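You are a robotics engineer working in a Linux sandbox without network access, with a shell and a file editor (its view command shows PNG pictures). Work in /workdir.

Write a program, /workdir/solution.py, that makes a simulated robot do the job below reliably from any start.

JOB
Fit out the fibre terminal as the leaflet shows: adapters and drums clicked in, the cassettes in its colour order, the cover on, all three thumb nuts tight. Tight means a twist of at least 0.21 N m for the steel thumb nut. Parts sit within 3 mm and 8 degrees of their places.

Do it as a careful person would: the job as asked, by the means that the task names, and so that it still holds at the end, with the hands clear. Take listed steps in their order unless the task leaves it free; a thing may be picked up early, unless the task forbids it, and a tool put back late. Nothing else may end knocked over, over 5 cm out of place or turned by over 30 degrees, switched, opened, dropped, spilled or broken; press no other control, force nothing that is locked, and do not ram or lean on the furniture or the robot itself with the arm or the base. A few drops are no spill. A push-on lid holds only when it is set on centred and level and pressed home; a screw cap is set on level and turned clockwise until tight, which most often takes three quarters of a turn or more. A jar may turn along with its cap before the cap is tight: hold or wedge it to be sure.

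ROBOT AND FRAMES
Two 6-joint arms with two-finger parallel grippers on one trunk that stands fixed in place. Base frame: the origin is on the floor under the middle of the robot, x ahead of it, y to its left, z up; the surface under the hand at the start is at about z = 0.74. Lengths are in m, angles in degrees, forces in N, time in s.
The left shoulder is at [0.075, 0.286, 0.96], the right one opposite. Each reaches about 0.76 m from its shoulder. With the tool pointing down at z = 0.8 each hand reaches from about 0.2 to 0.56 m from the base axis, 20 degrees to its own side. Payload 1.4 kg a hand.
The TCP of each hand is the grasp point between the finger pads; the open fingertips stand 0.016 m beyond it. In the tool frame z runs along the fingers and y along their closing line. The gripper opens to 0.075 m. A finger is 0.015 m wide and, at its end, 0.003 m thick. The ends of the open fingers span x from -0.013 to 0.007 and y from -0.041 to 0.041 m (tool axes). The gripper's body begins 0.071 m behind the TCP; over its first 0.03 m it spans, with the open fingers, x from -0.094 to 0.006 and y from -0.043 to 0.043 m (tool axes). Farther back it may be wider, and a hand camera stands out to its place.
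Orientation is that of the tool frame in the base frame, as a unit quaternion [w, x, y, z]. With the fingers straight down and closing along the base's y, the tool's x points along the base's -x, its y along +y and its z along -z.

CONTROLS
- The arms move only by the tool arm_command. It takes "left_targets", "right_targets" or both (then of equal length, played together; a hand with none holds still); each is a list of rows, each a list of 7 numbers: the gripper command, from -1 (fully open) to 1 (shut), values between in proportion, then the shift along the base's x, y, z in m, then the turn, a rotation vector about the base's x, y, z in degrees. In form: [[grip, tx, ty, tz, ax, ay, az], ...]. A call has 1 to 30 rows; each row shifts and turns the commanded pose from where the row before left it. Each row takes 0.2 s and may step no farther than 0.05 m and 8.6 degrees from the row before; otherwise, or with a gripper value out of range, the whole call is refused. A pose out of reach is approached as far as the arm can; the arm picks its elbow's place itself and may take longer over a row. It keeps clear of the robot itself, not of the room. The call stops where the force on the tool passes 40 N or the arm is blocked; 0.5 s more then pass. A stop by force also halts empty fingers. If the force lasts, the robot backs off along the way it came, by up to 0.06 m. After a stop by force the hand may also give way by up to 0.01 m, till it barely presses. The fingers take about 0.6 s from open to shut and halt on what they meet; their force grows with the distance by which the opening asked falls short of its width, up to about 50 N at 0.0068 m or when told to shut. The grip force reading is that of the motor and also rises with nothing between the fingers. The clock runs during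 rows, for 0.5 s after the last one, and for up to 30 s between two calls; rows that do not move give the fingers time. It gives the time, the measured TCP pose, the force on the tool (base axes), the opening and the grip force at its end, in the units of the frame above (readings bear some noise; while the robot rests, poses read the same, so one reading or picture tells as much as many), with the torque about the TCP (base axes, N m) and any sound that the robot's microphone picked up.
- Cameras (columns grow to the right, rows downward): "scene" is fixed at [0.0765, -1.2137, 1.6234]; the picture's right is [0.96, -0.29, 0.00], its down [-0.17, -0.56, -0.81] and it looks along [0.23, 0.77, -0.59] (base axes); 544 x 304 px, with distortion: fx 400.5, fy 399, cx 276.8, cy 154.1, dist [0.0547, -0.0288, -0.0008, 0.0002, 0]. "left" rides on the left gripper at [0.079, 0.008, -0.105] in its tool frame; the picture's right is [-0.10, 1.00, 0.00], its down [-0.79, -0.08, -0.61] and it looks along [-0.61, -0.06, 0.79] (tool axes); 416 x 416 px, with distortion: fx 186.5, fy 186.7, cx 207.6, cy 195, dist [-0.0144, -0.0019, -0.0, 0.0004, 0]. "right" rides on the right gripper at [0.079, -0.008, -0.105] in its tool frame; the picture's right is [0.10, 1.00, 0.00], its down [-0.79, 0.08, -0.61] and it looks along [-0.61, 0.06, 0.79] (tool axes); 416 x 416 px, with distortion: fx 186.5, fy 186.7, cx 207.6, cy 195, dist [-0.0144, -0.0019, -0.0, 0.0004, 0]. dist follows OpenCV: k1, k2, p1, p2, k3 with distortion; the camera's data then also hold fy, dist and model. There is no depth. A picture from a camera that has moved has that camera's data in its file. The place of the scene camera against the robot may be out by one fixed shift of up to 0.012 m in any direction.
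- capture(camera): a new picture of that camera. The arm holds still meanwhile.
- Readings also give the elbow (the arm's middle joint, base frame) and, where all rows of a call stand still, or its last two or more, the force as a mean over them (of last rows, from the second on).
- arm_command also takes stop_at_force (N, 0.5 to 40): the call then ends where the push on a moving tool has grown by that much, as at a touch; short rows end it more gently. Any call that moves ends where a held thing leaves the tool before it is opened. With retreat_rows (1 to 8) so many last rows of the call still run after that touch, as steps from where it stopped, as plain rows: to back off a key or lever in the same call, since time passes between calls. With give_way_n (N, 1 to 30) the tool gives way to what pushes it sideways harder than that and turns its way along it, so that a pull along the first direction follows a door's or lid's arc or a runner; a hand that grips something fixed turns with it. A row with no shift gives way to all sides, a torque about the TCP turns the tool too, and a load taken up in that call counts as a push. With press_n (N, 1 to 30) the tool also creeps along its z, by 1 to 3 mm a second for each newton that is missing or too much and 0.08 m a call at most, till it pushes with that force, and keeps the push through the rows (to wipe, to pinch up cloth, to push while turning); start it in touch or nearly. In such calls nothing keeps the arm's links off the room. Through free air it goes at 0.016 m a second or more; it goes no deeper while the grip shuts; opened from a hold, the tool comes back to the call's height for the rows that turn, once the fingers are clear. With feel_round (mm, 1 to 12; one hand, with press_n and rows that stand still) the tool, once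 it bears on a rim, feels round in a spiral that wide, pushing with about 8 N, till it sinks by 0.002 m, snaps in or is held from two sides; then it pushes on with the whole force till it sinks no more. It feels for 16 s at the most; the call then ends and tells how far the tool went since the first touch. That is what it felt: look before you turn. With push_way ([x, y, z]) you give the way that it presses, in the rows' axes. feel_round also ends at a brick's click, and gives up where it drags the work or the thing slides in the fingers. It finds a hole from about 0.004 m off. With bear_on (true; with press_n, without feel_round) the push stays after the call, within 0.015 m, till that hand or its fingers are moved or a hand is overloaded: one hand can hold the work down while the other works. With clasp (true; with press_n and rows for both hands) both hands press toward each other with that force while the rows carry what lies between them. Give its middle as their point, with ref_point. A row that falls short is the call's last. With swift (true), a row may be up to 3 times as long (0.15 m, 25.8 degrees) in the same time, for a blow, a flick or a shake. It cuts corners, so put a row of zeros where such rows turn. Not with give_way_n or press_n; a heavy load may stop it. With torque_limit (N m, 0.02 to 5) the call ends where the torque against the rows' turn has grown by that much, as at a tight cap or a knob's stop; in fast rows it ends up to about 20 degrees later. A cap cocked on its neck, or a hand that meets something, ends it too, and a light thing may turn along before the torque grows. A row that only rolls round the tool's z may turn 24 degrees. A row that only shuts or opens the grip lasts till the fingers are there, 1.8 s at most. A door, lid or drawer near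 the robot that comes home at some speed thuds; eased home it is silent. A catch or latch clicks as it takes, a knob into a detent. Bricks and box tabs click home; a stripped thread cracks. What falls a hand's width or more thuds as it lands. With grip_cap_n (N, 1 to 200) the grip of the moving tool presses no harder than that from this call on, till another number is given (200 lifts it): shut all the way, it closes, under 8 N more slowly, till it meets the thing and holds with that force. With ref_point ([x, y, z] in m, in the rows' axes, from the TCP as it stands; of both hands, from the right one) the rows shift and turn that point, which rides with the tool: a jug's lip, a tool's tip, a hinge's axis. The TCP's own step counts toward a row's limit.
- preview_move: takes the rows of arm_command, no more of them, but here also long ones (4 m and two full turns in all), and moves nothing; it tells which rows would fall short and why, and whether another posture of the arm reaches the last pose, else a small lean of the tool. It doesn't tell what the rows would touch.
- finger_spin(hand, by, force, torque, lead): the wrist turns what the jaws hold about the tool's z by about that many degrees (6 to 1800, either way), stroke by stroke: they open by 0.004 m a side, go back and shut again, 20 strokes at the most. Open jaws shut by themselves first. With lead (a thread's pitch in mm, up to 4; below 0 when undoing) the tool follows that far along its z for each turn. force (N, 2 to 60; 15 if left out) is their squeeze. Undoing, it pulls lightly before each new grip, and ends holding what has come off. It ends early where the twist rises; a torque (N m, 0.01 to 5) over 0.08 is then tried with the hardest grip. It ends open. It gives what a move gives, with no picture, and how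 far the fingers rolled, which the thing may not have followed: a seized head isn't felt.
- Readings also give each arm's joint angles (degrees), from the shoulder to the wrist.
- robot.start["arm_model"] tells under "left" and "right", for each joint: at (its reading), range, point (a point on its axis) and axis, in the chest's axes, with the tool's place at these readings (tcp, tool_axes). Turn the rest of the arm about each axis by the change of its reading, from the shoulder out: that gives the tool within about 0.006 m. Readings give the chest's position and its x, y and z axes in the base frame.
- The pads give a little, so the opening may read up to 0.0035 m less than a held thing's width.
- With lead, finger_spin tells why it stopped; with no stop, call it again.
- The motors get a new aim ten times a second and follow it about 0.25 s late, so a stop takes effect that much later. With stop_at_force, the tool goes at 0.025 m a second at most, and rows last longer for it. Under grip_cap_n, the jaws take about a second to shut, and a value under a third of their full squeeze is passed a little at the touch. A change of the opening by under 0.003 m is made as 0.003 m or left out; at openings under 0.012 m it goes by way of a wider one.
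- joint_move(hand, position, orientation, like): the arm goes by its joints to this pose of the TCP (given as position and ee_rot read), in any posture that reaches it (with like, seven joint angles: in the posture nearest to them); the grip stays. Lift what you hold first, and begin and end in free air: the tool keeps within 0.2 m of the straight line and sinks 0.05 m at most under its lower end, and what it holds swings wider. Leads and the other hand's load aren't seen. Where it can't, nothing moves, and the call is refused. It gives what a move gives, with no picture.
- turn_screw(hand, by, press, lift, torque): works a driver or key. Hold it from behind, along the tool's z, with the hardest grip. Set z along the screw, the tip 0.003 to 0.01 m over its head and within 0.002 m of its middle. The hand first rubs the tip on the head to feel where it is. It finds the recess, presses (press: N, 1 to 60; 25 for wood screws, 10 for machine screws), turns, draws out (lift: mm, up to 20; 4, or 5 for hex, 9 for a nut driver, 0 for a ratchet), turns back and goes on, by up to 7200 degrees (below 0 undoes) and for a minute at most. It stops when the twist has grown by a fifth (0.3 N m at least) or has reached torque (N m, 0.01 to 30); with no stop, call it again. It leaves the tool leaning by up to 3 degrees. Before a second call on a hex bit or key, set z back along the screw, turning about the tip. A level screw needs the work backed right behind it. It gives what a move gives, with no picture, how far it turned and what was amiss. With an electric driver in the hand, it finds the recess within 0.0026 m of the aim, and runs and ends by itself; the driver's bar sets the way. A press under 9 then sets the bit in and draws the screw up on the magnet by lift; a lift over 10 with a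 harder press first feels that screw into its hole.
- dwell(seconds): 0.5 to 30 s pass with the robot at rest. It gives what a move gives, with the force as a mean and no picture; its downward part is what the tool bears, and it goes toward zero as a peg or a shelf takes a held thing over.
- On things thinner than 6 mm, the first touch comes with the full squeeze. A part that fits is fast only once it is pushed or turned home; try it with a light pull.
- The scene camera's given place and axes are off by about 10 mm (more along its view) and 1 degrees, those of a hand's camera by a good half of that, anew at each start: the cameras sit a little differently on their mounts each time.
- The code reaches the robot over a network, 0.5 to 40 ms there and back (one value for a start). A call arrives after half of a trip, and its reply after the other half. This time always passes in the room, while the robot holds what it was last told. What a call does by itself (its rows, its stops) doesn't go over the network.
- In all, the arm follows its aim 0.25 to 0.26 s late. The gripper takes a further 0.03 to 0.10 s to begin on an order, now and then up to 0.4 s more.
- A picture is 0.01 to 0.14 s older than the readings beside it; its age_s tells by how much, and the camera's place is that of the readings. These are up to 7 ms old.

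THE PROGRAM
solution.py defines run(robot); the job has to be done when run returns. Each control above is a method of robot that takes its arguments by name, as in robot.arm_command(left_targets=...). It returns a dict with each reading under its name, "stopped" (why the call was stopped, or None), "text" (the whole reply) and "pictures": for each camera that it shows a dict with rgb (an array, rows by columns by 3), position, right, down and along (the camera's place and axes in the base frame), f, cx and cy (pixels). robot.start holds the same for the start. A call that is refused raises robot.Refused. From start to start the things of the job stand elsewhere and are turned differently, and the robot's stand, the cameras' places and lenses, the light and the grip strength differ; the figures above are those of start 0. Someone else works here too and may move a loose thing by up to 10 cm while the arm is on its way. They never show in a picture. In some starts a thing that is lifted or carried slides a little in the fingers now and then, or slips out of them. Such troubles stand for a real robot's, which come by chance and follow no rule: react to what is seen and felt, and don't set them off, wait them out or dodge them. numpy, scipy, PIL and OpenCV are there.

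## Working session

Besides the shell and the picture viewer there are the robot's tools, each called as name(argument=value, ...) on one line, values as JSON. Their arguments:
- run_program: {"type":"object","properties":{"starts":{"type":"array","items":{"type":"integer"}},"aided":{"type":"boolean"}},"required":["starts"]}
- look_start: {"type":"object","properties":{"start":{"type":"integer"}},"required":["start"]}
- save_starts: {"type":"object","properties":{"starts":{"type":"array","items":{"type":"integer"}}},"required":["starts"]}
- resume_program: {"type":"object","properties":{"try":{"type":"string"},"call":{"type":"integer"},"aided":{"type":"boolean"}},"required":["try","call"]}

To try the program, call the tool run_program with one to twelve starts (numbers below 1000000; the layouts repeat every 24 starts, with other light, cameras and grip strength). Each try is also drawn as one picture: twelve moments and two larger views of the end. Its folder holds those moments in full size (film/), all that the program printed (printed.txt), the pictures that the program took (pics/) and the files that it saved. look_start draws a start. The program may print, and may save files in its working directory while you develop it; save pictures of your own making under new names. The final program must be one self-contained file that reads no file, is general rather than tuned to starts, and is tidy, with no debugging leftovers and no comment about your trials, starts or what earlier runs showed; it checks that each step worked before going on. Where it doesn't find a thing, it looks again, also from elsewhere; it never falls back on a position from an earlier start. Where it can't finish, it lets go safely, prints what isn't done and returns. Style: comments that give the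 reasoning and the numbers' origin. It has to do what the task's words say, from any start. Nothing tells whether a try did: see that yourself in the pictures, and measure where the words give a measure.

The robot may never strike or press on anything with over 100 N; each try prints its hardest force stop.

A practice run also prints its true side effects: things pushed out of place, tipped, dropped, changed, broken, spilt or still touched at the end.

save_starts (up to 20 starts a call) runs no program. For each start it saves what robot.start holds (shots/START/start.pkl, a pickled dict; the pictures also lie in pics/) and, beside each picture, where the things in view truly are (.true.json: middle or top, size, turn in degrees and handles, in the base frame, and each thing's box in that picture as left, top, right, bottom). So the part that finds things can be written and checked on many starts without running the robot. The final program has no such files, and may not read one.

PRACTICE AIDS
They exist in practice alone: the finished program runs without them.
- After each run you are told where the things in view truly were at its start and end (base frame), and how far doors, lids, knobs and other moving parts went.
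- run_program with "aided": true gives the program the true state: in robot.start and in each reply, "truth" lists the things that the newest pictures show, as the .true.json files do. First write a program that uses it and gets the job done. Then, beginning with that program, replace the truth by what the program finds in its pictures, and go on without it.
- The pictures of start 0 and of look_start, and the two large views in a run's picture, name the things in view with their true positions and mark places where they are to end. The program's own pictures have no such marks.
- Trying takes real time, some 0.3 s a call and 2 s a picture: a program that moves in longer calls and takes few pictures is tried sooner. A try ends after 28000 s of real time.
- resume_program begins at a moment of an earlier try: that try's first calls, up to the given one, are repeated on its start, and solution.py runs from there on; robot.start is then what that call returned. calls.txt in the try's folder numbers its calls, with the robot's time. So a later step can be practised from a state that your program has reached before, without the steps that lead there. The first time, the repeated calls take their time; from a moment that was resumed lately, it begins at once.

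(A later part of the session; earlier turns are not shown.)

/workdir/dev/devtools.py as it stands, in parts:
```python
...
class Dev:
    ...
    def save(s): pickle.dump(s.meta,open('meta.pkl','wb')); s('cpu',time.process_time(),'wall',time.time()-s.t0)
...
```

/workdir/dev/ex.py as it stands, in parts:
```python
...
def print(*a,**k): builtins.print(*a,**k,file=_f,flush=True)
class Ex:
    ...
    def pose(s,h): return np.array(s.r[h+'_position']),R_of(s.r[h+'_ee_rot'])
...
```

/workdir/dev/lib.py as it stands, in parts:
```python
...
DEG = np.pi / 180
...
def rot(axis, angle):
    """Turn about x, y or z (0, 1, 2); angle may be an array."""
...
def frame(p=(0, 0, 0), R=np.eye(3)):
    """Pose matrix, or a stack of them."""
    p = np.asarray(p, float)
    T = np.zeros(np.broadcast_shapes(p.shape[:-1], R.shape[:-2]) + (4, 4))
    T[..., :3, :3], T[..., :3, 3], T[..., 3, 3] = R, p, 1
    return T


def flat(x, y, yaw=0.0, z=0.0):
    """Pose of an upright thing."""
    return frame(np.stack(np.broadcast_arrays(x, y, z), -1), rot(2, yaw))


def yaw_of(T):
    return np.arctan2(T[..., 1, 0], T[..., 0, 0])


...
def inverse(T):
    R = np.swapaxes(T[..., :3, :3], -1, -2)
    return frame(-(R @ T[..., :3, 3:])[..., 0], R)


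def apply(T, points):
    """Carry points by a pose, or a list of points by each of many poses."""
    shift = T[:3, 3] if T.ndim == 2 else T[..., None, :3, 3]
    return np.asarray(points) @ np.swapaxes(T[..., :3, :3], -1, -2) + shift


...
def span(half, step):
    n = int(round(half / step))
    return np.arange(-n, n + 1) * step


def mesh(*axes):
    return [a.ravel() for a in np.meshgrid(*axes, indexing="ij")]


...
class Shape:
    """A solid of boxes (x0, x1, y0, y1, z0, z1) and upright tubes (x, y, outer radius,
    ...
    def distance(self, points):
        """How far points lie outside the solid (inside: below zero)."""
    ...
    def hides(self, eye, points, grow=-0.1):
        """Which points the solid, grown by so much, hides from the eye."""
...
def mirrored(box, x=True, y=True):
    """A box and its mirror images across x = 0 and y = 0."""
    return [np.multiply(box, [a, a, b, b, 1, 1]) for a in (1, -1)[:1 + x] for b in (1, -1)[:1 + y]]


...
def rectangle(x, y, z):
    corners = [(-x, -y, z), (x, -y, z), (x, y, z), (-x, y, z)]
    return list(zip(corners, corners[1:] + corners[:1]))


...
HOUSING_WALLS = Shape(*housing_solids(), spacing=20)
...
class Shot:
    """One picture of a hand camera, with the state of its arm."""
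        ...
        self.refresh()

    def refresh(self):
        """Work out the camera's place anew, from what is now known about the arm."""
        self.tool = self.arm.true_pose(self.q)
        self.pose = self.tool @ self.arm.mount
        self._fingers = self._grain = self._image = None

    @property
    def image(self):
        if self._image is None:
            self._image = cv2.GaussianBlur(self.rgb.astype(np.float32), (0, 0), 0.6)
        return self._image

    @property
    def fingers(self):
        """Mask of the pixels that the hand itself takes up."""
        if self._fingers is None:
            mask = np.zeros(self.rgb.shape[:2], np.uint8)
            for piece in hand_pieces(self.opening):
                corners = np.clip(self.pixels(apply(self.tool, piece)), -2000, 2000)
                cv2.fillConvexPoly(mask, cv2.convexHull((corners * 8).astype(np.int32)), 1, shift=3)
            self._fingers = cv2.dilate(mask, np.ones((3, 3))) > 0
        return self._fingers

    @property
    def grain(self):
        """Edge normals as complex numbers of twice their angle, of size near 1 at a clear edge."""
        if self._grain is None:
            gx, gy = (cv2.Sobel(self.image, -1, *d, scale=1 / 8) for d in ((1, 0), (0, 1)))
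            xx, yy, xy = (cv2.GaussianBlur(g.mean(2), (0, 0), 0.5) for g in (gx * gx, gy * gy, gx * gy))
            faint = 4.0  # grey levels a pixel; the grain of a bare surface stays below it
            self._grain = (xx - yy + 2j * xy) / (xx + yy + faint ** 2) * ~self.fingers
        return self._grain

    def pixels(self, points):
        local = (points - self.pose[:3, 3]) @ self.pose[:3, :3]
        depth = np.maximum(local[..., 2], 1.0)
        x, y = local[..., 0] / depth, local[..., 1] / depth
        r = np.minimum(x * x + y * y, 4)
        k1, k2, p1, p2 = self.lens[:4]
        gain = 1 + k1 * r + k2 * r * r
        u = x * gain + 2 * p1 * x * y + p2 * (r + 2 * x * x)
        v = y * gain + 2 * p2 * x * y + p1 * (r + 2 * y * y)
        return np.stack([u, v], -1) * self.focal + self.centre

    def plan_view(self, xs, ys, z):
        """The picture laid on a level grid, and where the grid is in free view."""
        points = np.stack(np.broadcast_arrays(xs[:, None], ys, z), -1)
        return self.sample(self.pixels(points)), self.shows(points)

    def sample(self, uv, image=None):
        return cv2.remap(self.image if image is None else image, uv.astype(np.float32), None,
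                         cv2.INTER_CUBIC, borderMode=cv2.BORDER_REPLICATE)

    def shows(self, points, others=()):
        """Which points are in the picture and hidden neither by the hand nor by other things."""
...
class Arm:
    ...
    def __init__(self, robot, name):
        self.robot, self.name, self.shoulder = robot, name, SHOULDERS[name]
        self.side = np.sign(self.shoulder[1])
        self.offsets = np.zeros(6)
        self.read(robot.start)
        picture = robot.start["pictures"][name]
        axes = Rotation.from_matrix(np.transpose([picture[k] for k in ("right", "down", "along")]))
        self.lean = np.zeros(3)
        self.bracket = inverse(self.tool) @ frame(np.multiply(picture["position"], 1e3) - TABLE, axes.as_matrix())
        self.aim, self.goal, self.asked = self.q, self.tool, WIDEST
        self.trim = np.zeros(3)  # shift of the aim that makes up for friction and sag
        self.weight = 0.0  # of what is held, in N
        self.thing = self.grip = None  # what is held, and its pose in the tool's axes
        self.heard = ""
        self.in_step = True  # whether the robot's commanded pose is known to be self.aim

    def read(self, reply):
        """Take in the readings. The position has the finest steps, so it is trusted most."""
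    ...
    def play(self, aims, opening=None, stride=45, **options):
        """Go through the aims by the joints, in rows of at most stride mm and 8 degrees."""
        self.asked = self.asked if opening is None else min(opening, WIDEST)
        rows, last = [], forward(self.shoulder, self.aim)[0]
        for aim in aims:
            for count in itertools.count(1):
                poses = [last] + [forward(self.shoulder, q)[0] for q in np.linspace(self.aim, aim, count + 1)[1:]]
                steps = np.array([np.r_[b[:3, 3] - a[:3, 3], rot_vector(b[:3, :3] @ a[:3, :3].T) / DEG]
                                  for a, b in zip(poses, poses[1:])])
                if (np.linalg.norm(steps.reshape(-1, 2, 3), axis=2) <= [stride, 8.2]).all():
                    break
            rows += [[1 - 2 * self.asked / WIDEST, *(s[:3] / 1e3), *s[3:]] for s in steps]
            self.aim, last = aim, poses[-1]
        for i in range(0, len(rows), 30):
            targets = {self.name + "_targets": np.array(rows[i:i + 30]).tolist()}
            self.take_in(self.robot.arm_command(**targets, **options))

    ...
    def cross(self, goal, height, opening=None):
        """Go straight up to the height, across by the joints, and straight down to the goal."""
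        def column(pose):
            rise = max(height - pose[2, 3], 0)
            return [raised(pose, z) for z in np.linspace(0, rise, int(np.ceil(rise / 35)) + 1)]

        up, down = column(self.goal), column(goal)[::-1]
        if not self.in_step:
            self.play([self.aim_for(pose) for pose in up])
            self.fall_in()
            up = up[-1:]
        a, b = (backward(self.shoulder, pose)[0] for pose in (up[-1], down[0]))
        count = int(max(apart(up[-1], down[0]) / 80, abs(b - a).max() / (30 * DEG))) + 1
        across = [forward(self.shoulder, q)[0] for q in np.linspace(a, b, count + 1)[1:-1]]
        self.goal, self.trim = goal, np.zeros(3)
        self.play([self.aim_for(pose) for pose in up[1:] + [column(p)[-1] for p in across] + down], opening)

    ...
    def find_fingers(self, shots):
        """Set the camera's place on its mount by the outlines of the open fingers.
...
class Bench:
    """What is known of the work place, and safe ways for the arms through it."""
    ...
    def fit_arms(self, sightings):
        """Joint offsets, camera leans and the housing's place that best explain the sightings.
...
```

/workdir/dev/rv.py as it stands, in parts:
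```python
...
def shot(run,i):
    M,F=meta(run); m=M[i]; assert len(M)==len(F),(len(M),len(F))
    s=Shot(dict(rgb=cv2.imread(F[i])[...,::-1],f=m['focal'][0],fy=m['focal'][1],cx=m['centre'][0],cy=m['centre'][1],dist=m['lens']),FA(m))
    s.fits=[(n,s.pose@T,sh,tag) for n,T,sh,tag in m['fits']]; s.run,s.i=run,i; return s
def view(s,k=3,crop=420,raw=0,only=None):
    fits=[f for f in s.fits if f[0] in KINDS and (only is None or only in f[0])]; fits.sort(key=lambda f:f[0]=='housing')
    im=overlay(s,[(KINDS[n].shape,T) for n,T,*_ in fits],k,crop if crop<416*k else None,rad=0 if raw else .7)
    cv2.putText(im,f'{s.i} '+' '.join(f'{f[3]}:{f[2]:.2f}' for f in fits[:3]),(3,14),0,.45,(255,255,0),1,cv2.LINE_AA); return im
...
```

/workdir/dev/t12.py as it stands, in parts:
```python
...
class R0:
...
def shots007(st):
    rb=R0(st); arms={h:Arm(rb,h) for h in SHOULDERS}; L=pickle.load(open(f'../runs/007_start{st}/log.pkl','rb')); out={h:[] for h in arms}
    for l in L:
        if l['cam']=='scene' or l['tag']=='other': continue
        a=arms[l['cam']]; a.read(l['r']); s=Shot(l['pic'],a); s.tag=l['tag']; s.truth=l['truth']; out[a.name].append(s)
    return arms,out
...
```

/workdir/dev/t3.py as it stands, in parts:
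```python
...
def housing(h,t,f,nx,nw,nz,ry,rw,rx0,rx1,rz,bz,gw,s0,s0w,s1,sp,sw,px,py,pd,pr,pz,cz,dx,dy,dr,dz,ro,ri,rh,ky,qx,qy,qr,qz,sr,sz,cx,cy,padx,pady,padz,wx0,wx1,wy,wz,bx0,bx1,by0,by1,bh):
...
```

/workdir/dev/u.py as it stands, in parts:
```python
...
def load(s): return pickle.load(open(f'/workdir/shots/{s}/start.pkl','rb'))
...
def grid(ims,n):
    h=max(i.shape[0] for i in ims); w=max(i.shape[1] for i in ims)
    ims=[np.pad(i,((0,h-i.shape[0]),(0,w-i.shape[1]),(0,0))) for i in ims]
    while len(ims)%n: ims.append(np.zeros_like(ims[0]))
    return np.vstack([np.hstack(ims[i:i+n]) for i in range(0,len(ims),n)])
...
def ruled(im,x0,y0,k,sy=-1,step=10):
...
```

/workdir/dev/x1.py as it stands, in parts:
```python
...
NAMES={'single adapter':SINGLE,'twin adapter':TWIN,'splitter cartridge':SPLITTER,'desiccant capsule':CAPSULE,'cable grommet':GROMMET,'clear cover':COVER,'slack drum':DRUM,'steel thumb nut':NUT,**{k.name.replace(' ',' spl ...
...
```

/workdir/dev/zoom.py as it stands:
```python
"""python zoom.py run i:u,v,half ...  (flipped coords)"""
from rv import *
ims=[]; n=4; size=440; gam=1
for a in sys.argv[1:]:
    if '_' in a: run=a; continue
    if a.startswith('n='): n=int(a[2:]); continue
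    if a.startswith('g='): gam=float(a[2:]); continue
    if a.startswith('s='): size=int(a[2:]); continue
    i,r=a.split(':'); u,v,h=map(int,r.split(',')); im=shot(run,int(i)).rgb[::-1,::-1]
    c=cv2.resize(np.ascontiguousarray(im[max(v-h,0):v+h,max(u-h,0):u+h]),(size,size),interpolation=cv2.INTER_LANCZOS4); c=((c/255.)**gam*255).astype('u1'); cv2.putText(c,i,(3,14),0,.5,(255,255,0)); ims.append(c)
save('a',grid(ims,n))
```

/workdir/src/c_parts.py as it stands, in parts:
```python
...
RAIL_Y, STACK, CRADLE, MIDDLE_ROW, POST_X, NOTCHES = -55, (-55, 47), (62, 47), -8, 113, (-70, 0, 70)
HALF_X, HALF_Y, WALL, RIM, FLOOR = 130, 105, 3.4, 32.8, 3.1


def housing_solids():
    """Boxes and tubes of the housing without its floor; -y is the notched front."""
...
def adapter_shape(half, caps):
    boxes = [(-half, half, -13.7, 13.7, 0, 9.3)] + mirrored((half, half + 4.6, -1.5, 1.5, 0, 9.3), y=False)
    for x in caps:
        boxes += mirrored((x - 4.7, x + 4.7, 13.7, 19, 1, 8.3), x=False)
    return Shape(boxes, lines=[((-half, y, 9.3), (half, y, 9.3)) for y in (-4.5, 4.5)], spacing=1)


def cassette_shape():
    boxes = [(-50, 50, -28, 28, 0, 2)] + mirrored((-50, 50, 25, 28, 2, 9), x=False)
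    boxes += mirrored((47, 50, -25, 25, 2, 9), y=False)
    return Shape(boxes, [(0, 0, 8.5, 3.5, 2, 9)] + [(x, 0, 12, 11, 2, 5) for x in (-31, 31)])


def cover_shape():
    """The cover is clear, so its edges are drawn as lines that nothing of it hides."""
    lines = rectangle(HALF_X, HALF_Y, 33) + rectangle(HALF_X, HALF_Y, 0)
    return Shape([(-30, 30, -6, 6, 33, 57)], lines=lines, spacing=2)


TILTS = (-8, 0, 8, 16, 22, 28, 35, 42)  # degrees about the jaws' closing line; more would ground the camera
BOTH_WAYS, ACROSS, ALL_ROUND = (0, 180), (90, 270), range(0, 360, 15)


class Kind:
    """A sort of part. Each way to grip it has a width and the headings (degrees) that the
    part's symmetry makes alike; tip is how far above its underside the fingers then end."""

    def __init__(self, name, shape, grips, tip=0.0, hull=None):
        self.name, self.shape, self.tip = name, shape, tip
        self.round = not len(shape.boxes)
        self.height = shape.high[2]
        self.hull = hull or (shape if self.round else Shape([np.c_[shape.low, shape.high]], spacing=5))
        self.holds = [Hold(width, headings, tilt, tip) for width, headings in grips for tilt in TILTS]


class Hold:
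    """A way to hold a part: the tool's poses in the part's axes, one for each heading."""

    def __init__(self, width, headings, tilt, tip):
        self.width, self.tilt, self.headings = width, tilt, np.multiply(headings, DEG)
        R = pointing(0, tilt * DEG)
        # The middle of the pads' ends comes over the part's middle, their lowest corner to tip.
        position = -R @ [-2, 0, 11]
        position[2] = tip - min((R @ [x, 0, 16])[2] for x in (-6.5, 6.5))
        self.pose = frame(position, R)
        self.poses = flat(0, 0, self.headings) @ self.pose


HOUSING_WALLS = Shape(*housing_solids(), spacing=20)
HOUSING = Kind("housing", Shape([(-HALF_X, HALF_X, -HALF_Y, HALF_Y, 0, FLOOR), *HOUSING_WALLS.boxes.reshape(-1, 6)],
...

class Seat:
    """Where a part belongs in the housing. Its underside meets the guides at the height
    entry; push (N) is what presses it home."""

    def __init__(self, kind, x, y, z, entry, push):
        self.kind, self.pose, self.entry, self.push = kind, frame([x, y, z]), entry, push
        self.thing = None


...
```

View /workdir/v/a.png

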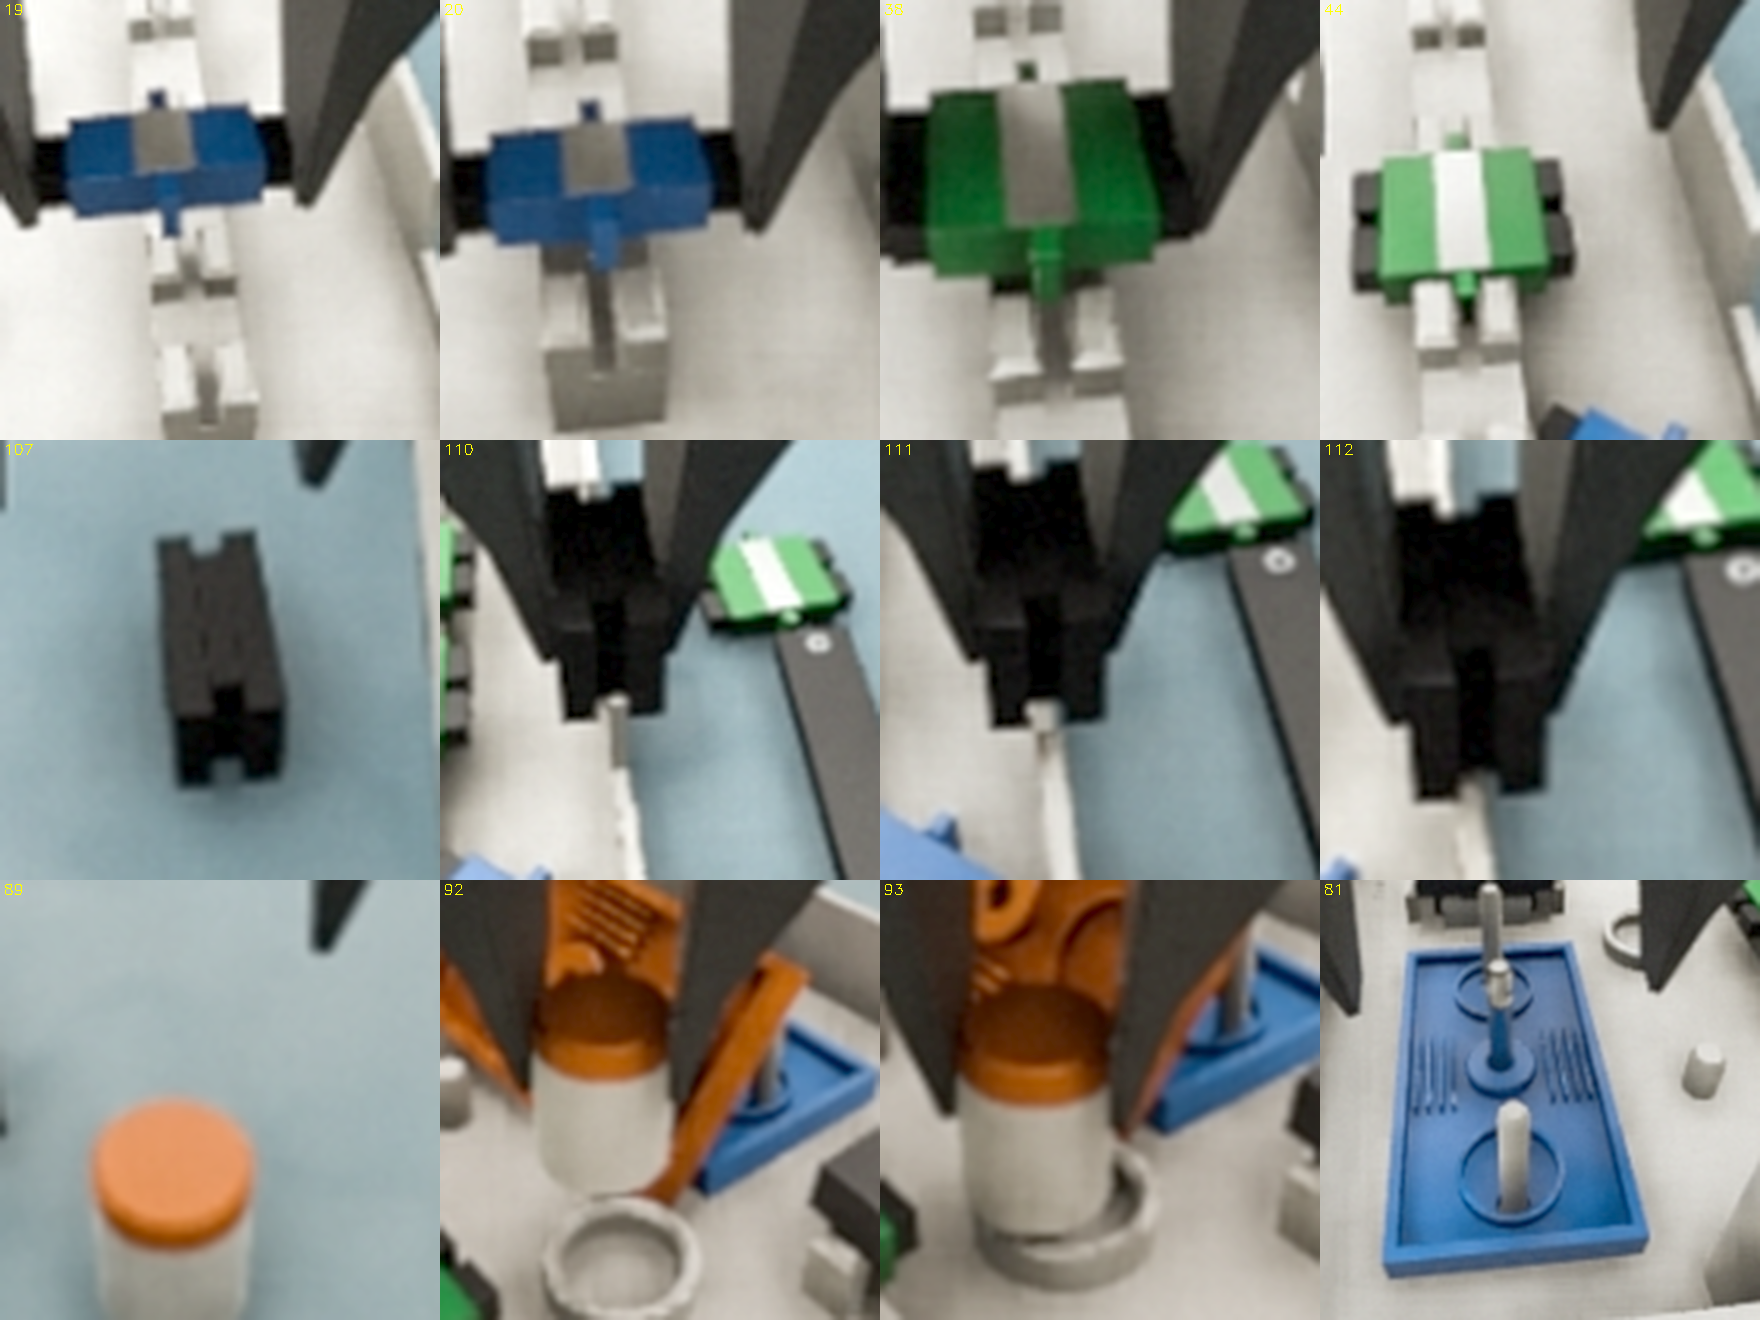

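```bash
cd /workdir
python - <<'E'
s=open('/workdir/src/e_arm.py').read()
s=s.replace("""            for count in itertools.count(1):
""","""            for count in itertools.count(int(abs(aim - self.aim).max() / (11 * DEG)) + 1):
""")
s=s.replace("in rows of at most stride mm and 8 degrees.","in rows of at most stride mm, 8 degrees, and 11 at a joint.")
s=s.replace("[column(p)[-1] for p in across] + down], opening)","[column(p)[-1] for p in across] + down + [goal]], opening)")
open('/workdir/src/e_arm.py','w').write(s)
E
./build; cd dev; export OMP_NUM_THREADS=1 OPENBLAS_NUM_THREADS=1; cat > t16.py <<'E'
from t12 import *
from x1 import NAMES,true_things
import lib
D={**pickle.load(open('h2_0.pkl','rb')),**pickle.load(open('h2_1.pkl','rb'))}
def bench007(st):
    b=Bench(R0(st)); arms,S=shots007(st); b.arms=list(arms.values()); W,res=D[st]; b.housing.pose=flat(W[0,3]*1e3,W[1,3]*1e3,yaw_of(W)); sight=[]
    for h,a in arms.items():
        a.read(a.robot.start); a.find_fingers([Shot(a.robot.start['pictures'][h],a)])
        for s in S[h]:
            for l,T,q in res:
                if q>.73 and l['cam']==h and (l['pic']['rgb']==s.rgb).all(): T=T.copy(); T[:3,3]*=1e3; sight.append((s,T))
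    b.fit_arms(sight); out=[s for h in S for s in S[h] if s.tag=='survey']
    for s in out: s.refresh()
    return b,out
if __name__=='__main__':
    import json; out={}
    for st in sorted(D):
        b,S=bench007(st); tr={}
        for f in glob.glob(f'../shots/{st}/pics/*.true.json'):
            for t in json.load(open(f))['things']: tr[t['name'],tuple(t['centre'])]=t
        for s in S:
            for t in (s.truth['things'] if isinstance(s.truth,dict) else s.truth): tr[t['name'],tuple(t['centre'])]=t
        H=[t for t in tr.values() if 'housing' in t['name']][0]; print(st,len(tr),b.housing.pose[:2,3]-np.array(H['centre'][:2])*1e3)
        for a in b.arms: a.robot=None
        for s in S: s.truth=None
        out[st]=(b,S,list(tr.values()))
    pickle.dump(out,open('sv007.pkl','wb'))
E
python t16.py | grep -v fit_arms; ls -la sv007.pkl
```

```text
1 16 [-5.5 -2. ]
2 19 [ -3.5 -13.8]
3 19 [-11.3  -1.7]
7 16 [-0.9  9.4]
9 17 [-4.2 -0.3]
12 16 [-5.1 -6.8]
13 16 [ 6.2 -3.8]
14 17 [  4.8 -11.5]
17 16 [ -9.2 -11.9]
18 16 [-6.3  4.8]
22 17 [ 13.5 -10.4]
23 18 [-5.9  6.8]
-rw-r--r-- 1 agent agent 50203279 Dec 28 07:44 sv007.pkl
```

```bash
cd /workdir/dev; export OMP_NUM_THREADS=1 OPENBLAS_NUM_THREADS=1; cat > t17.py <<'E'
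from lib import *; from u import *
D=pickle.load(open('sv007.pkl','rb'))
A=np.full((700,700,3),255,'u1'); B=A.copy(); ims=[]
for st,(b,S,tr) in D.items():
    tc=[]
    for s in S:
        xs,ys=np.arange(380,760,2.),np.arange(-560,560,2.); v,seen=s.plan_view(xs,ys,8)
        P=np.stack(np.broadcast_arrays(xs[:,None],ys,8),-1); seen&=np.hypot(*(P-s.pose[:3,3])[...,:2].transpose(2,0,1))<1.3*s.pose[2,3]
        L=np.log(np.maximum(v,0)+10); blue=(L[...,2]-L[...,0]); ok=seen&(blue>.1)&(L.mean(-1)>4.4); t=np.median(L[ok],0); tc.append(np.exp(t)-10)
        seen&=HOUSING_WALLS.distance(apply(inverse(b.housing.pose),P*[1,1,0]+[0,0,20]))>25; seen&=(abs(apply(inverse(b.housing.pose),P))[...,:2]>[130,105]).any(-1)
        seen&=(xs[:,None]<b.housing.pose[0,3]+130)
        g=cv2.morphologyEx(L,cv2.MORPH_GRADIENT,np.ones((3,3))).max(-1); seen&=g<.2
        d=(L-t)[seen]; c=v[seen].clip(0,255)
        a1=d[:,2]-d[:,0]; a2=d[:,1]-(d[:,0]+d[:,2])/2; br=d.mean(1)
        A[(350-a2*200).astype(int).clip(0,699),(450+a1*200).astype(int).clip(0,699)]=c
        B[(150-br*200).astype(int).clip(0,699),(450+a1*200).astype(int).clip(0,699)]=c
    print(st,np.array(tc).round()[[0,2,4,6]].tolist())
for im,y0 in ((A,350),(B,150)):
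    for k in np.arange(-2.5,2.6,.5):
        cv2.putText(im,str(k),(int(450+k*200),695),0,.4,(0,0,0)); cv2.putText(im,str(k),(0,int(y0-k*200)),0,.4,(0,0,0))
        for j in np.arange(-2.5,2.6,.5): cv2.circle(im,(int(450+k*200),int(y0-j*200)),2,(255,0,0),-1)
save('a',np.hstack([A,B]))
E
python t17.py
```

```text
1 [[150.0, 174.0, 185.0], [154.0, 178.0, 189.0], [163.0, 187.0, 196.0], [161.0, 185.0, 194.0]]
2 [[128.0, 154.0, 170.0], [128.0, 156.0, 171.0], [140.0, 171.0, 183.0], [127.0, 149.0, 155.0]]
3 [[178.0, 201.0, 210.0], [192.0, 217.0, 230.0], [165.0, 179.0, 187.0], [163.0, 182.0, 192.0]]
7 [[146.0, 166.0, 179.0], [140.0, 160.0, 173.0], [142.0, 170.0, 186.0], [130.0, 153.0, 167.0]]
9 [[186.0, 206.0, 216.0], [184.0, 203.0, 211.0], [180.0, 197.0, 204.0], [194.0, 213.0, 221.0]]
12 [[147.0, 169.0, 177.0], [148.0, 170.0, 178.0], [153.0, 172.0, 175.0], [137.0, 157.0, 161.0]]
13 [[128.0, 148.0, 145.0], [131.0, 149.0, 147.0], [144.0, 165.0, 166.0], [140.0, 163.0, 164.0]]
14 [[162.0, 188.0, 192.0], [173.0, 200.0, 204.0], [151.0, 171.0, 175.0], [141.0, 159.0, 162.0]]
17 [[155.0, 176.0, 179.0], [155.0, 176.0, 178.0], [120.0, 139.0, 138.0], [139.0, 158.0, 157.0]]
18 [[181.0, 204.0, 212.0], [171.0, 192.0, 199.0], [164.0, 183.0, 185.0], [174.0, 194.0, 196.0]]
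22 [[140.0, 163.0, 170.0], [158.0, 185.0, 191.0], [141.0, 167.0, 168.0], [132.0, 158.0, 161.0]]
23 [[122.0, 148.0, 158.0], [129.0, 157.0, 168.0], [141.0, 168.0, 177.0], [116.0, 142.0, 150.0]]
```

View /workdir/v/a.png

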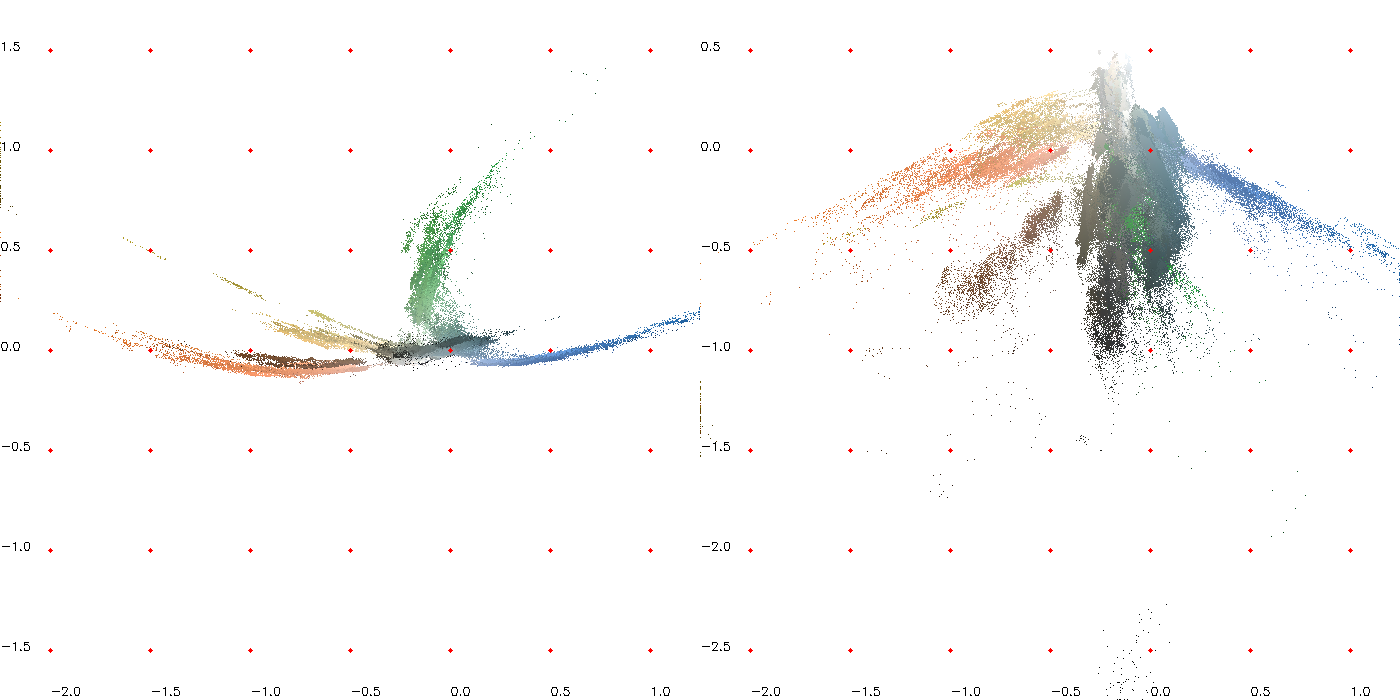

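```bash
cd /workdir/dev; export OMP_NUM_THREADS=1 OPENBLAS_NUM_THREADS=1; cat > t18.py <<'E'
from lib import *; from u import *
D=pickle.load(open('sv007.pkl','rb')); ims=[]
for st,i in ((18,6),(22,5),(3,5)):
    b,S,tr=D[st]; H=[t for t in tr if 'housing' in t['name']][0]; off=b.housing.pose[:2,3]-np.array(H['centre'][:2])*1e3
    t=[t for t in tr if 'cover' in t['name']][0]; T=flat(*(np.array(t['centre'][:2])*1e3+off),t['yaw']*DEG)
    s=min(S,key=lambda s:np.linalg.norm(s.pose[:2,3]-T[:2,3]+[150,0]))
    for z in (33,57):
        k=1.8; X,Y=np.meshgrid(np.arange(-150,150,1/k),np.arange(130,-130,-1/k)); im=s.sample(s.pixels(apply(T,np.stack([X,Y,0*X+z],-1).reshape(-1,3)).reshape(X.shape+(3,))))
        ims.append(ruled(im,-150,130,k,step=20))
save('a',grid(ims[::2]+ims[1::2],3))
E
python t18.py; python - <<'E'
import cv2,numpy as np
from u import *
f=lambda n,u,v,h: cv2.resize(cv2.imread(f'../runs/006_start0/pics/{n}.png')[::-1,::-1,::-1][max(0,v-h):v+h,max(0,u-h):u+h].copy(),(400,400),interpolation=cv2.INTER_LANCZOS4)
import glob
ims=[cv2.imread(x)[::-1,::-1,::-1] for x in sorted(glob.glob('../runs/006_start0/pics/*t.png'))[2:]]
save('b',grid([ims[i] for i in (9,11,13,15,17,19,21,23)],4))
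E
```

```text
(no output)
```

View /workdir/v/a.png

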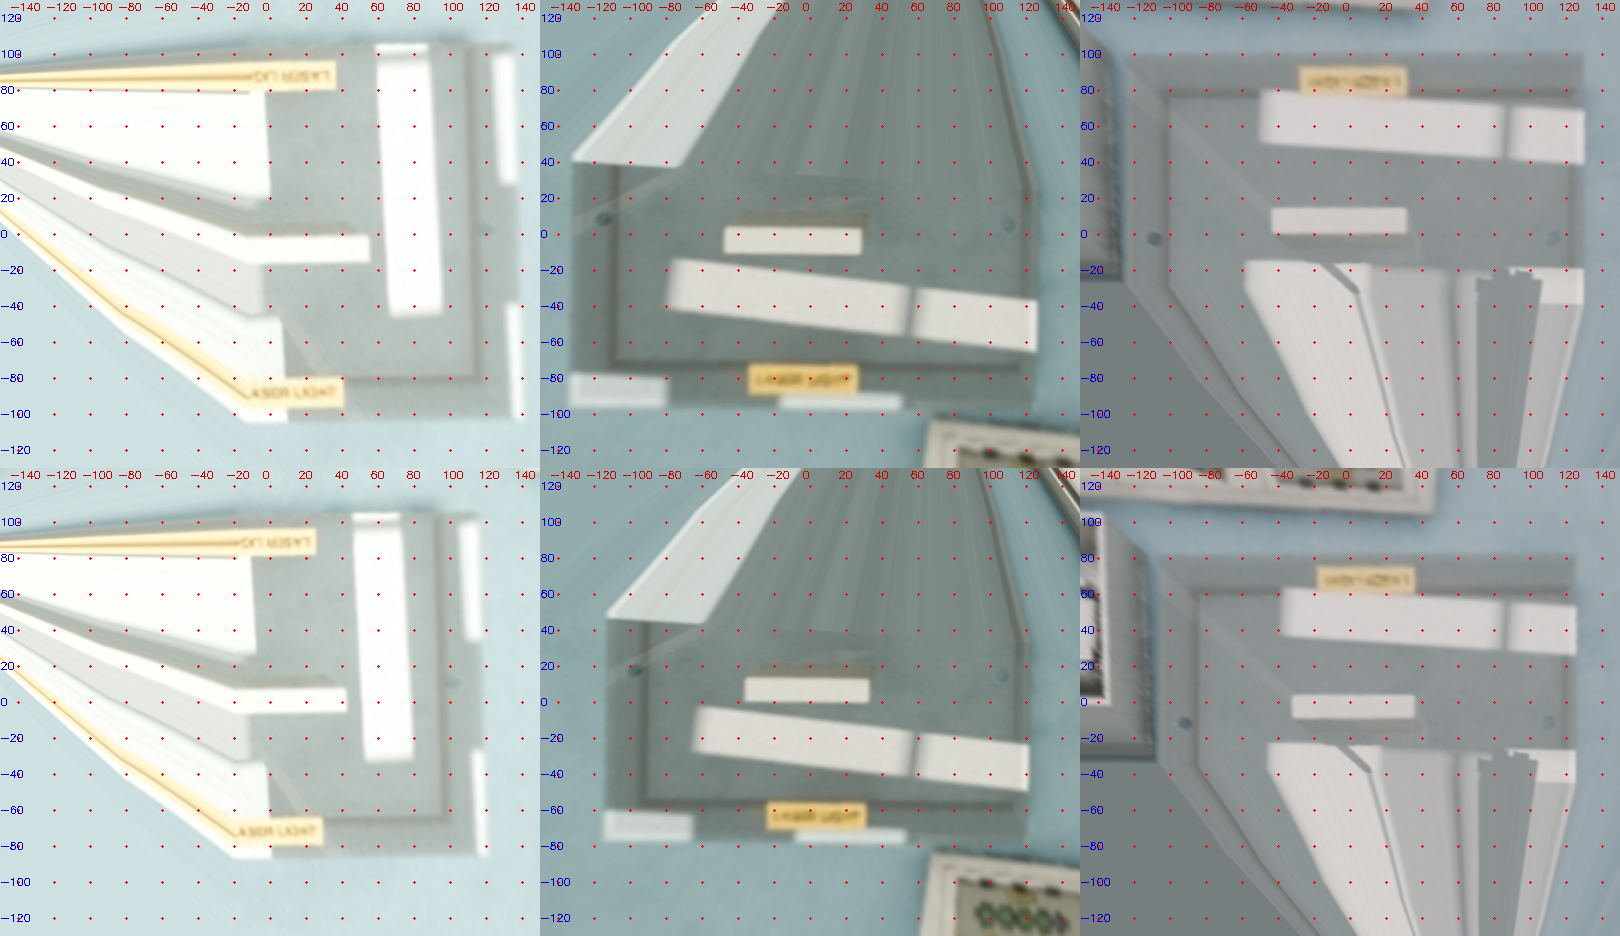

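View /workdir/v/b.png

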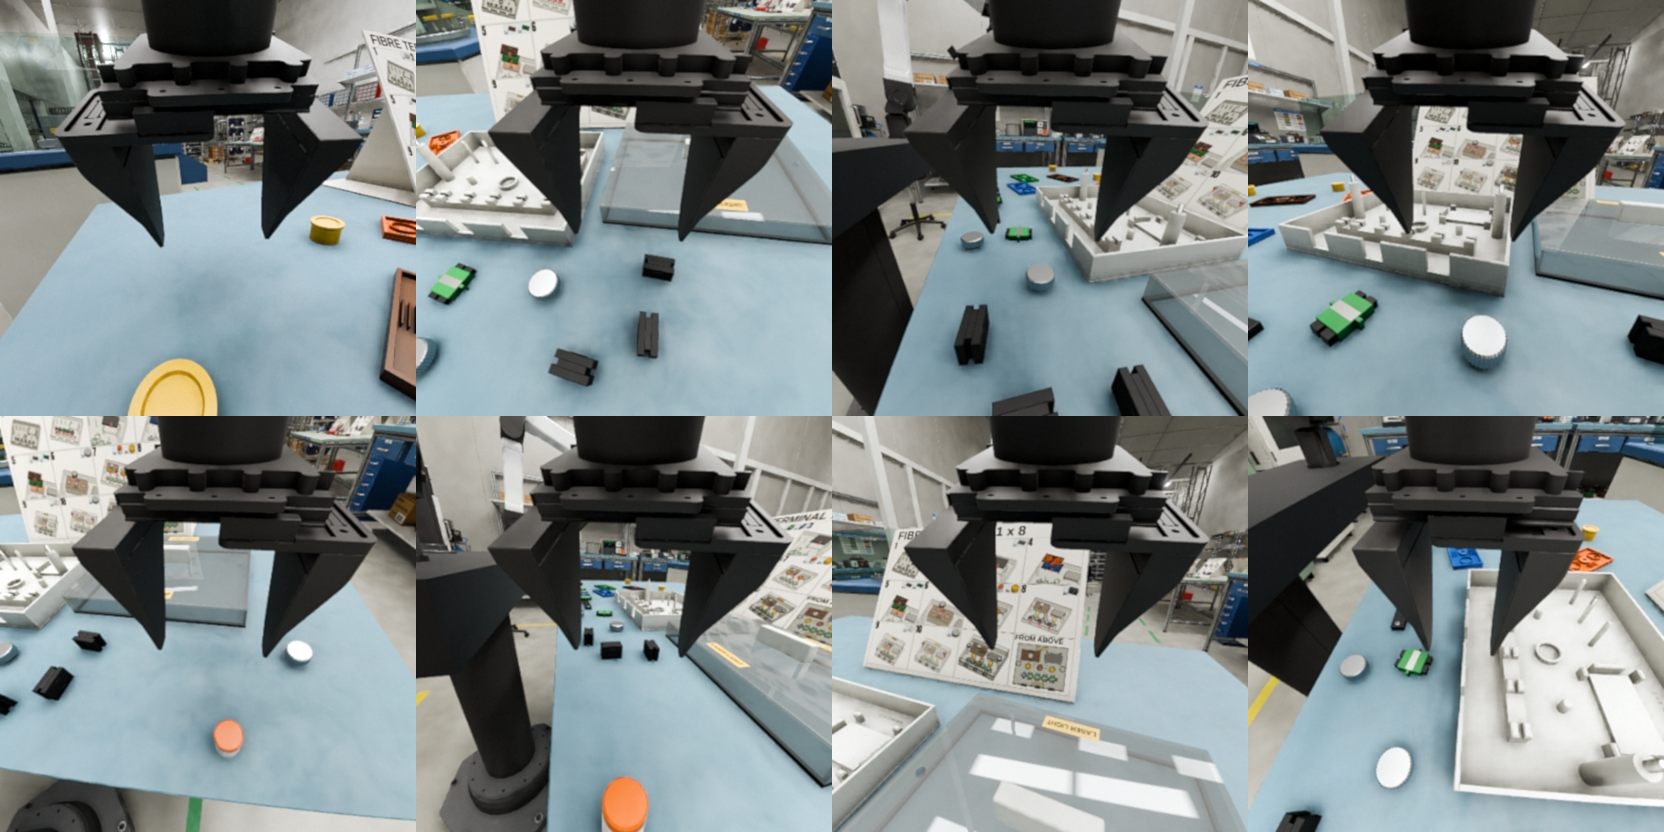

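```bash
cd /workdir && python - <<'E'
s=open('/workdir/src/c_parts.py').read()
a=s.index("def cover_shape"); b=s.index("TILTS =")
s=s[:a]+'''def cover_shape():
    """The cover is clear, so its edges are drawn as lines that nothing of it hides."""
    labels = np.array(rectangle(30, 8, 33))
    lines = rectangle(HALF_X, HALF_Y, 33) + rectangle(HALF_X, HALF_Y, 0) + [*labels + [0, 85, 0], *labels - [0, 85, 0]]
    return Shape([HANDLE], lines=lines, spacing=2)


def patch(xs, ys, z):
    return np.transpose(mesh(xs, ys, [z]))


def disc(radius, z):
    return np.vstack([[0, 0, z]] + [rot(2, np.arange(8) * 45 * DEG) @ [r, 0, z] for r in (radius / 2, radius)])


'''+s[b:]
a=s.index("class Kind:"); b=s.index("class Hold:")
s=s[:a]+'''class Kind:
    """A sort of part. Its marks are points of known colour, the most telling first. It is
    gripped across width, at any of the headings (degrees) that its symmetry makes alike,
    and the fingers then end tip above its underside."""

    def __init__(self, name, count, shape, marks=(), width=0, tip=0.0, hull=None):
        self.name, self.count, self.shape, self.marks, self.tip = name, count, shape, marks, tip
        self.round = not len(shape.boxes)
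        self.height = shape.high[2]
        self.hull = hull or (shape if self.round else Shape([np.c_[shape.low, shape.high]], spacing=5))
        self.holds = [Hold(width, range(0, 360, 15 if self.round else 180), tilt, tip) for tilt in TILTS]


'''+s[b:]
s=s.replace("BOTH_WAYS, ACROSS, ALL_ROUND = (0, 180), (90, 270), range(0, 360, 15)\n","")
s=s.replace("HALF_X, HALF_Y, WALL, RIM, FLOOR = 130, 105, 3.4, 32.8, 3.1\n","HALF_X, HALF_Y, WALL, RIM, FLOOR = 130, 105, 3.4, 32.8, 3.1\nHANDLE = (-35, 35, -7, 7, 33, 57)\n")
a=s.index("HOUSING_WALLS ="); b=s.index("class Seat:")
s=s[:a]+'''def adapter(colour, count, half, caps):
    marks = [(colour, patch(span(half - 2, 2.2), (-11, -8, 8, 11), 9.3)), ("pale", patch(span(half - 2, 2.2), [0], 9.3)),
             ("black", patch(caps, (-16.5, 16.5), 8.3))]
    return Kind(colour + " adapter", count, adapter_shape(half, caps), marks, 38)


WALLS = Shape(*housing_solids(), spacing=20)
HOUSING = Kind("housing", 1, Shape([(-HALF_X, HALF_X, -HALF_Y, HALF_Y, 0, FLOOR), *WALLS.boxes.reshape(-1, 6)],
                                   WALLS.tubes, spacing=2.5), hull=WALLS)
SINGLE, TWIN = adapter("blue", 1, 6.4, [0]), adapter("green", 4, 12.9, [-6.4, 6.4])
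SPLITTER = Kind("splitter", 1, Shape([(-40, 40, -25, 25, 0, 12)], lines=rectangle(31, 12.5, 12)),
                [("black", patch(span(36, 12), (-21, -16, 16, 21), 12)), ("pale", patch(span(24, 12), (-9, 9), 12))], 50)
CASSETTES = [Kind(colour + " cassette", 1, cassette_shape(), [(colour, patch(span(47, 15.7), span(25, 12.5), 7))], 56)
             for colour in ("blue", "orange", "green", "brown")]  # from the bottom up, as in the leaflet
NUT = Kind("thumb nut", 3, Shape(tubes=[(0, 0, 14, 0, 0, 15)], spacing=1), [("pale", disc(11, 15))], 28, tip=2)
CAPSULE = Kind("capsule", 1, Shape(tubes=[(0, 0, 11, 0, 0, 23), (0, 0, 11.2, 0, 23, 30)], spacing=1),
               [("orange", disc(8, 30))], 22, tip=12)
DRUM = Kind("drum", 2, Shape(tubes=[(0, 0, 15, 0, 0, 20), (0, 0, 16.7, 12, 20, 22)], spacing=1),
            [("yellow", disc(14, 22))], 32, tip=7)
GROMMET = Kind("grommet", 3, Shape([(-10.8, 10.8, -2, 2, 0, 22)] + mirrored((-14.5, 14.5, 2, 7.5, 0, 22), x=False), spacing=1),
               [("black", patch(span(12, 4), (-5, 5), 22))], 15, tip=6)
COVER = Kind("cover", 1, cover_shape(),
             [("yellow", patch(span(27, 6.75), (80, 90), 33)), ("yellow", patch(span(27, 6.75), (-80, -90), 33)),
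              ("pale", patch(span(30, 10), (-3, 3), 57))],
             14, tip=37, hull=Shape([(-HALF_X, HALF_X, -HALF_Y, HALF_Y, 0, 33), HANDLE], spacing=15))
KINDS = [COVER, SPLITTER, *CASSETTES, TWIN, SINGLE, DRUM, CAPSULE, GROMMET, NUT]


'''+s[b:]
open('/workdir/src/c_parts.py','w').write(s)

s=open('/workdir/src/d_vision.py').read()
s=s.replace("self._fingers = self._grain = self._image = None","self._fingers = self._grain = self._image = self._colours = None")
s=s.replace('''    def pixels(self, points):''','''    @property
    def colours(self):
        """Masks of the colours, judged against the blue of the table to undo cast and exposure.

        The limits part the clusters that the parts' pixels form, from full glare to shade.
        """
        if self._colours is None:
            light = np.log(self.image + 10)
            ground = patch(np.arange(300, 760, 8), span(560, 8), 0)
            ground = ground[self.shows(ground) & (np.linalg.norm(ground - self.pose[:3, 3], axis=1) < 2 * self.pose[2, 3])]
            u, v = self.pixels(ground).astype(int).T
            r, g, b = light[v, u].T
            table = light[v, u][(b - r > 0.07) & (b - r < 0.4) & (abs(2 * g - r - b - 0.07) < 0.1) & (g > 4.5)]
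            if len(table) > 150:
                self.arm.table_colour = np.median(table[table[:, 1] >= np.percentile(table[:, 1], 40)], 0)
            r, g, b = np.moveaxis(light - self.arm.table_colour, -1, 0)
            cool, lime, bright = b - r, g - (r + b) / 2, (r + g + b) / 3
            green, warm = (lime > 0.13 + 0.3 * np.maximum(cool, 0)) & (cool > -0.38), cool <= -0.38
            yellow = warm & (lime > -0.04 + 0.12 * (cool + 0.4) ** 2) & (bright > 0.25 + 0.7 * cool)
            blue = (cool > 0) & ((lime < 0.12 * cool - 0.05) | (cool > 0.5)) & ~green
            plain = ~green & ~blue & ~warm
            self._colours = dict(
                green=green, blue=blue, yellow=yellow, orange=warm & ~yellow & (bright > 0.1 + 0.5 * cool),
                brown=warm & ~yellow & (bright <= 0.1 + 0.5 * cool) & (cool < -0.45),
                black=plain & (bright < -0.55), pale=plain & (cool < -0.09) & (bright >= -0.55),
                table=plain & (cool > -0.07) & (bright > -0.4))
        return self._colours

    def pixels(self, points):''')
s+='''

def paint_match(shot, kind, poses, others=()):
    """How well the kind's colours lie at each pose, up to 1, and whether it would be in view.

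    Its marks should show their colours, and a border round the first should not.
    """
    def share(colour, points):
        seen = shot.shows(points, others)
        u, v = np.moveaxis(np.rint(shot.pixels(points) * seen[..., None]).astype(int), -1, 0)
        return (shot.colours[colour][v, u] & seen).sum(1) / np.maximum(seen.sum(1), 1), seen.mean(1)

    colour, points = kind.marks[0]
    middle, half = points.mean(0), np.ptp(points, axis=0) / 2 + 7
    ways = rot(2, np.arange(24) * 15 * DEG) @ [1, 0, 0]
    ways = ways if kind.round else ways / abs(ways).max(1, keepdims=True)
    border, centre = apply(poses, middle + ways * half), apply(poses, [middle])
    # On the camera's side the part's flank shows, so there the border lies at its foot.
    facing = ((border - centre) * (shot.pose[:3, 3] - centre))[..., :2].sum(-1) > 0
    border[..., 2] -= facing * middle[2] * (kind is not COVER)
    shares, seen = np.array([share(colour, apply(poses, points)) for colour, points in kind.marks]).transpose(1, 0, 2)
    spill, border_seen = share(colour, border)
    return (shares[0] + shares.mean(0)) / 2 - spill, (seen.min(0) > 0.5) & (seen[0] > 0.8) & (border_seen > 0.6)


def spot(shot, kind, xs, ys, z, others=()):
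    """Poses on a level grid (pitch 2 mm) where the picture shows the kind's colours, with their matches."""
    colour, points = kind.marks[0]
    middle = points.mean(0)
    size = np.sqrt(np.prod(np.ptp(points[:, :2], axis=0) + 4))
    grid = np.stack(np.broadcast_arrays(xs[:, None], ys, z + middle[2]), -1)
    mask = shot.sample(shot.pixels(grid), shot.colours[colour].astype(np.float32)) * shot.shows(grid)
    blobs = cv2.GaussianBlur(mask, (0, 0), size / 7) - 0.8 * cv2.GaussianBlur(mask, (0, 0), size / 3.5)
    peaks = np.argwhere((blobs == cv2.dilate(blobs, np.ones((9, 9)))) & (blobs > 0.22))
    found = []
    for i, j in sorted(peaks, key=lambda peak: -blobs[tuple(peak)])[:kind.count + 6]:
        pose = flat(xs[i], ys[j], 0, z)
        turns = span(175, 10) if kind is COVER else span(85, 12)
        for reach, turns in ((max(6, size / 5), turns), (max(2, size / 15), span(9, 3))):
            x, y, yaw = mesh(span(reach, reach / 3), span(reach, reach / 3), [0] if kind.round else turns * DEG)
            poses = pose @ flat(x, y, yaw)
            match, seen = paint_match(shot, kind, poses @ frame(-middle * [1, 1, 0]))
            match = np.where(seen, match, -1) - 1e-3 * (np.hypot(x, y) / reach + abs(yaw))
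            pose = poses[match.argmax()]
            if match.max() < 0.4:
                break
        pose = pose @ frame(-middle * [1, 1, 0])
        match, seen = paint_match(shot, kind, pose[None], others)
        if seen[0] and match[0] > 0.5:
            found.append((match[0], pose))
    return sorted(found, key=lambda pair: -pair[0])
'''
open('/workdir/src/d_vision.py','w').write(s)
s=open('/workdir/src/e_arm.py').read()
s=s.replace('''        self.heard = ""
''','''        self.heard = ""
        self.table_colour = np.log([160.0, 183, 190])  # as this camera last saw it
''')
open('/workdir/src/e_arm.py','w').write(s)
E
./build; cd dev; sed -i "s/^KINDS={k.name:k for k in \[HOUSING,SINGLE.*/KINDS={k.name:k for k in [HOUSING]+KINDS}/" rv.py; export OMP_NUM_THREADS=1 OPENBLAS_NUM_THREADS=1; cat > t19.py <<'E'
from lib import *; from u import *; import time,sys
from x1 import NAMES
D=pickle.load(open('sv007.pkl','rb')); ims=[]
COL=dict(green=(0,200,0),blue=(0,0,255),yellow=(255,230,0),orange=(255,120,0),brown=(120,60,0),black=(0,0,0),pale=(255,255,255),table=(130,200,220))
for st in map(int,sys.argv[1:]):
    b,S,tr=D[st]; t=time.time()
    for a in b.arms: a.table_colour=np.log([160.,183,190])
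    for n,s in enumerate(S):
        s.refresh(); im=np.full((416,416,3),(200,0,200),'u1')
        for k,c in COL.items(): im[s.colours[k]]=c
        im=im[::-1,::-1].copy(); raw=s.rgb[::-1,::-1].copy()
        h=s.pose[2,3]*1.2; xs=np.arange(max(200,s.pose[0,3]-h),min(820,s.pose[0,3]+h),2); ys=np.arange(max(-620,s.pose[1,3]-h),min(620,s.pose[1,3]+h),2)
        for k in KINDS:
            for m,P in spot(s,k,xs,ys,0,[(HOUSING.shape,b.housing.pose)]):
                u=415-s.pixels(apply(P,[0,0,k.height])); cv2.putText(raw,f'{k.name[0]}{k.name.split()[-1][:2]}{int(m*100)}',(int(u[0])-14,int(u[1])),0,.33,(255,0,0),1,cv2.LINE_AA)
        if n in (0,1,2,3,4,5,6,7): ims.append(np.vstack([raw[170:],im[170:]]))
    print(st,time.time()-t)
save('a',grid(ims,4))
E
python t19.py 9
```

```text
9 4.942101240158081
```

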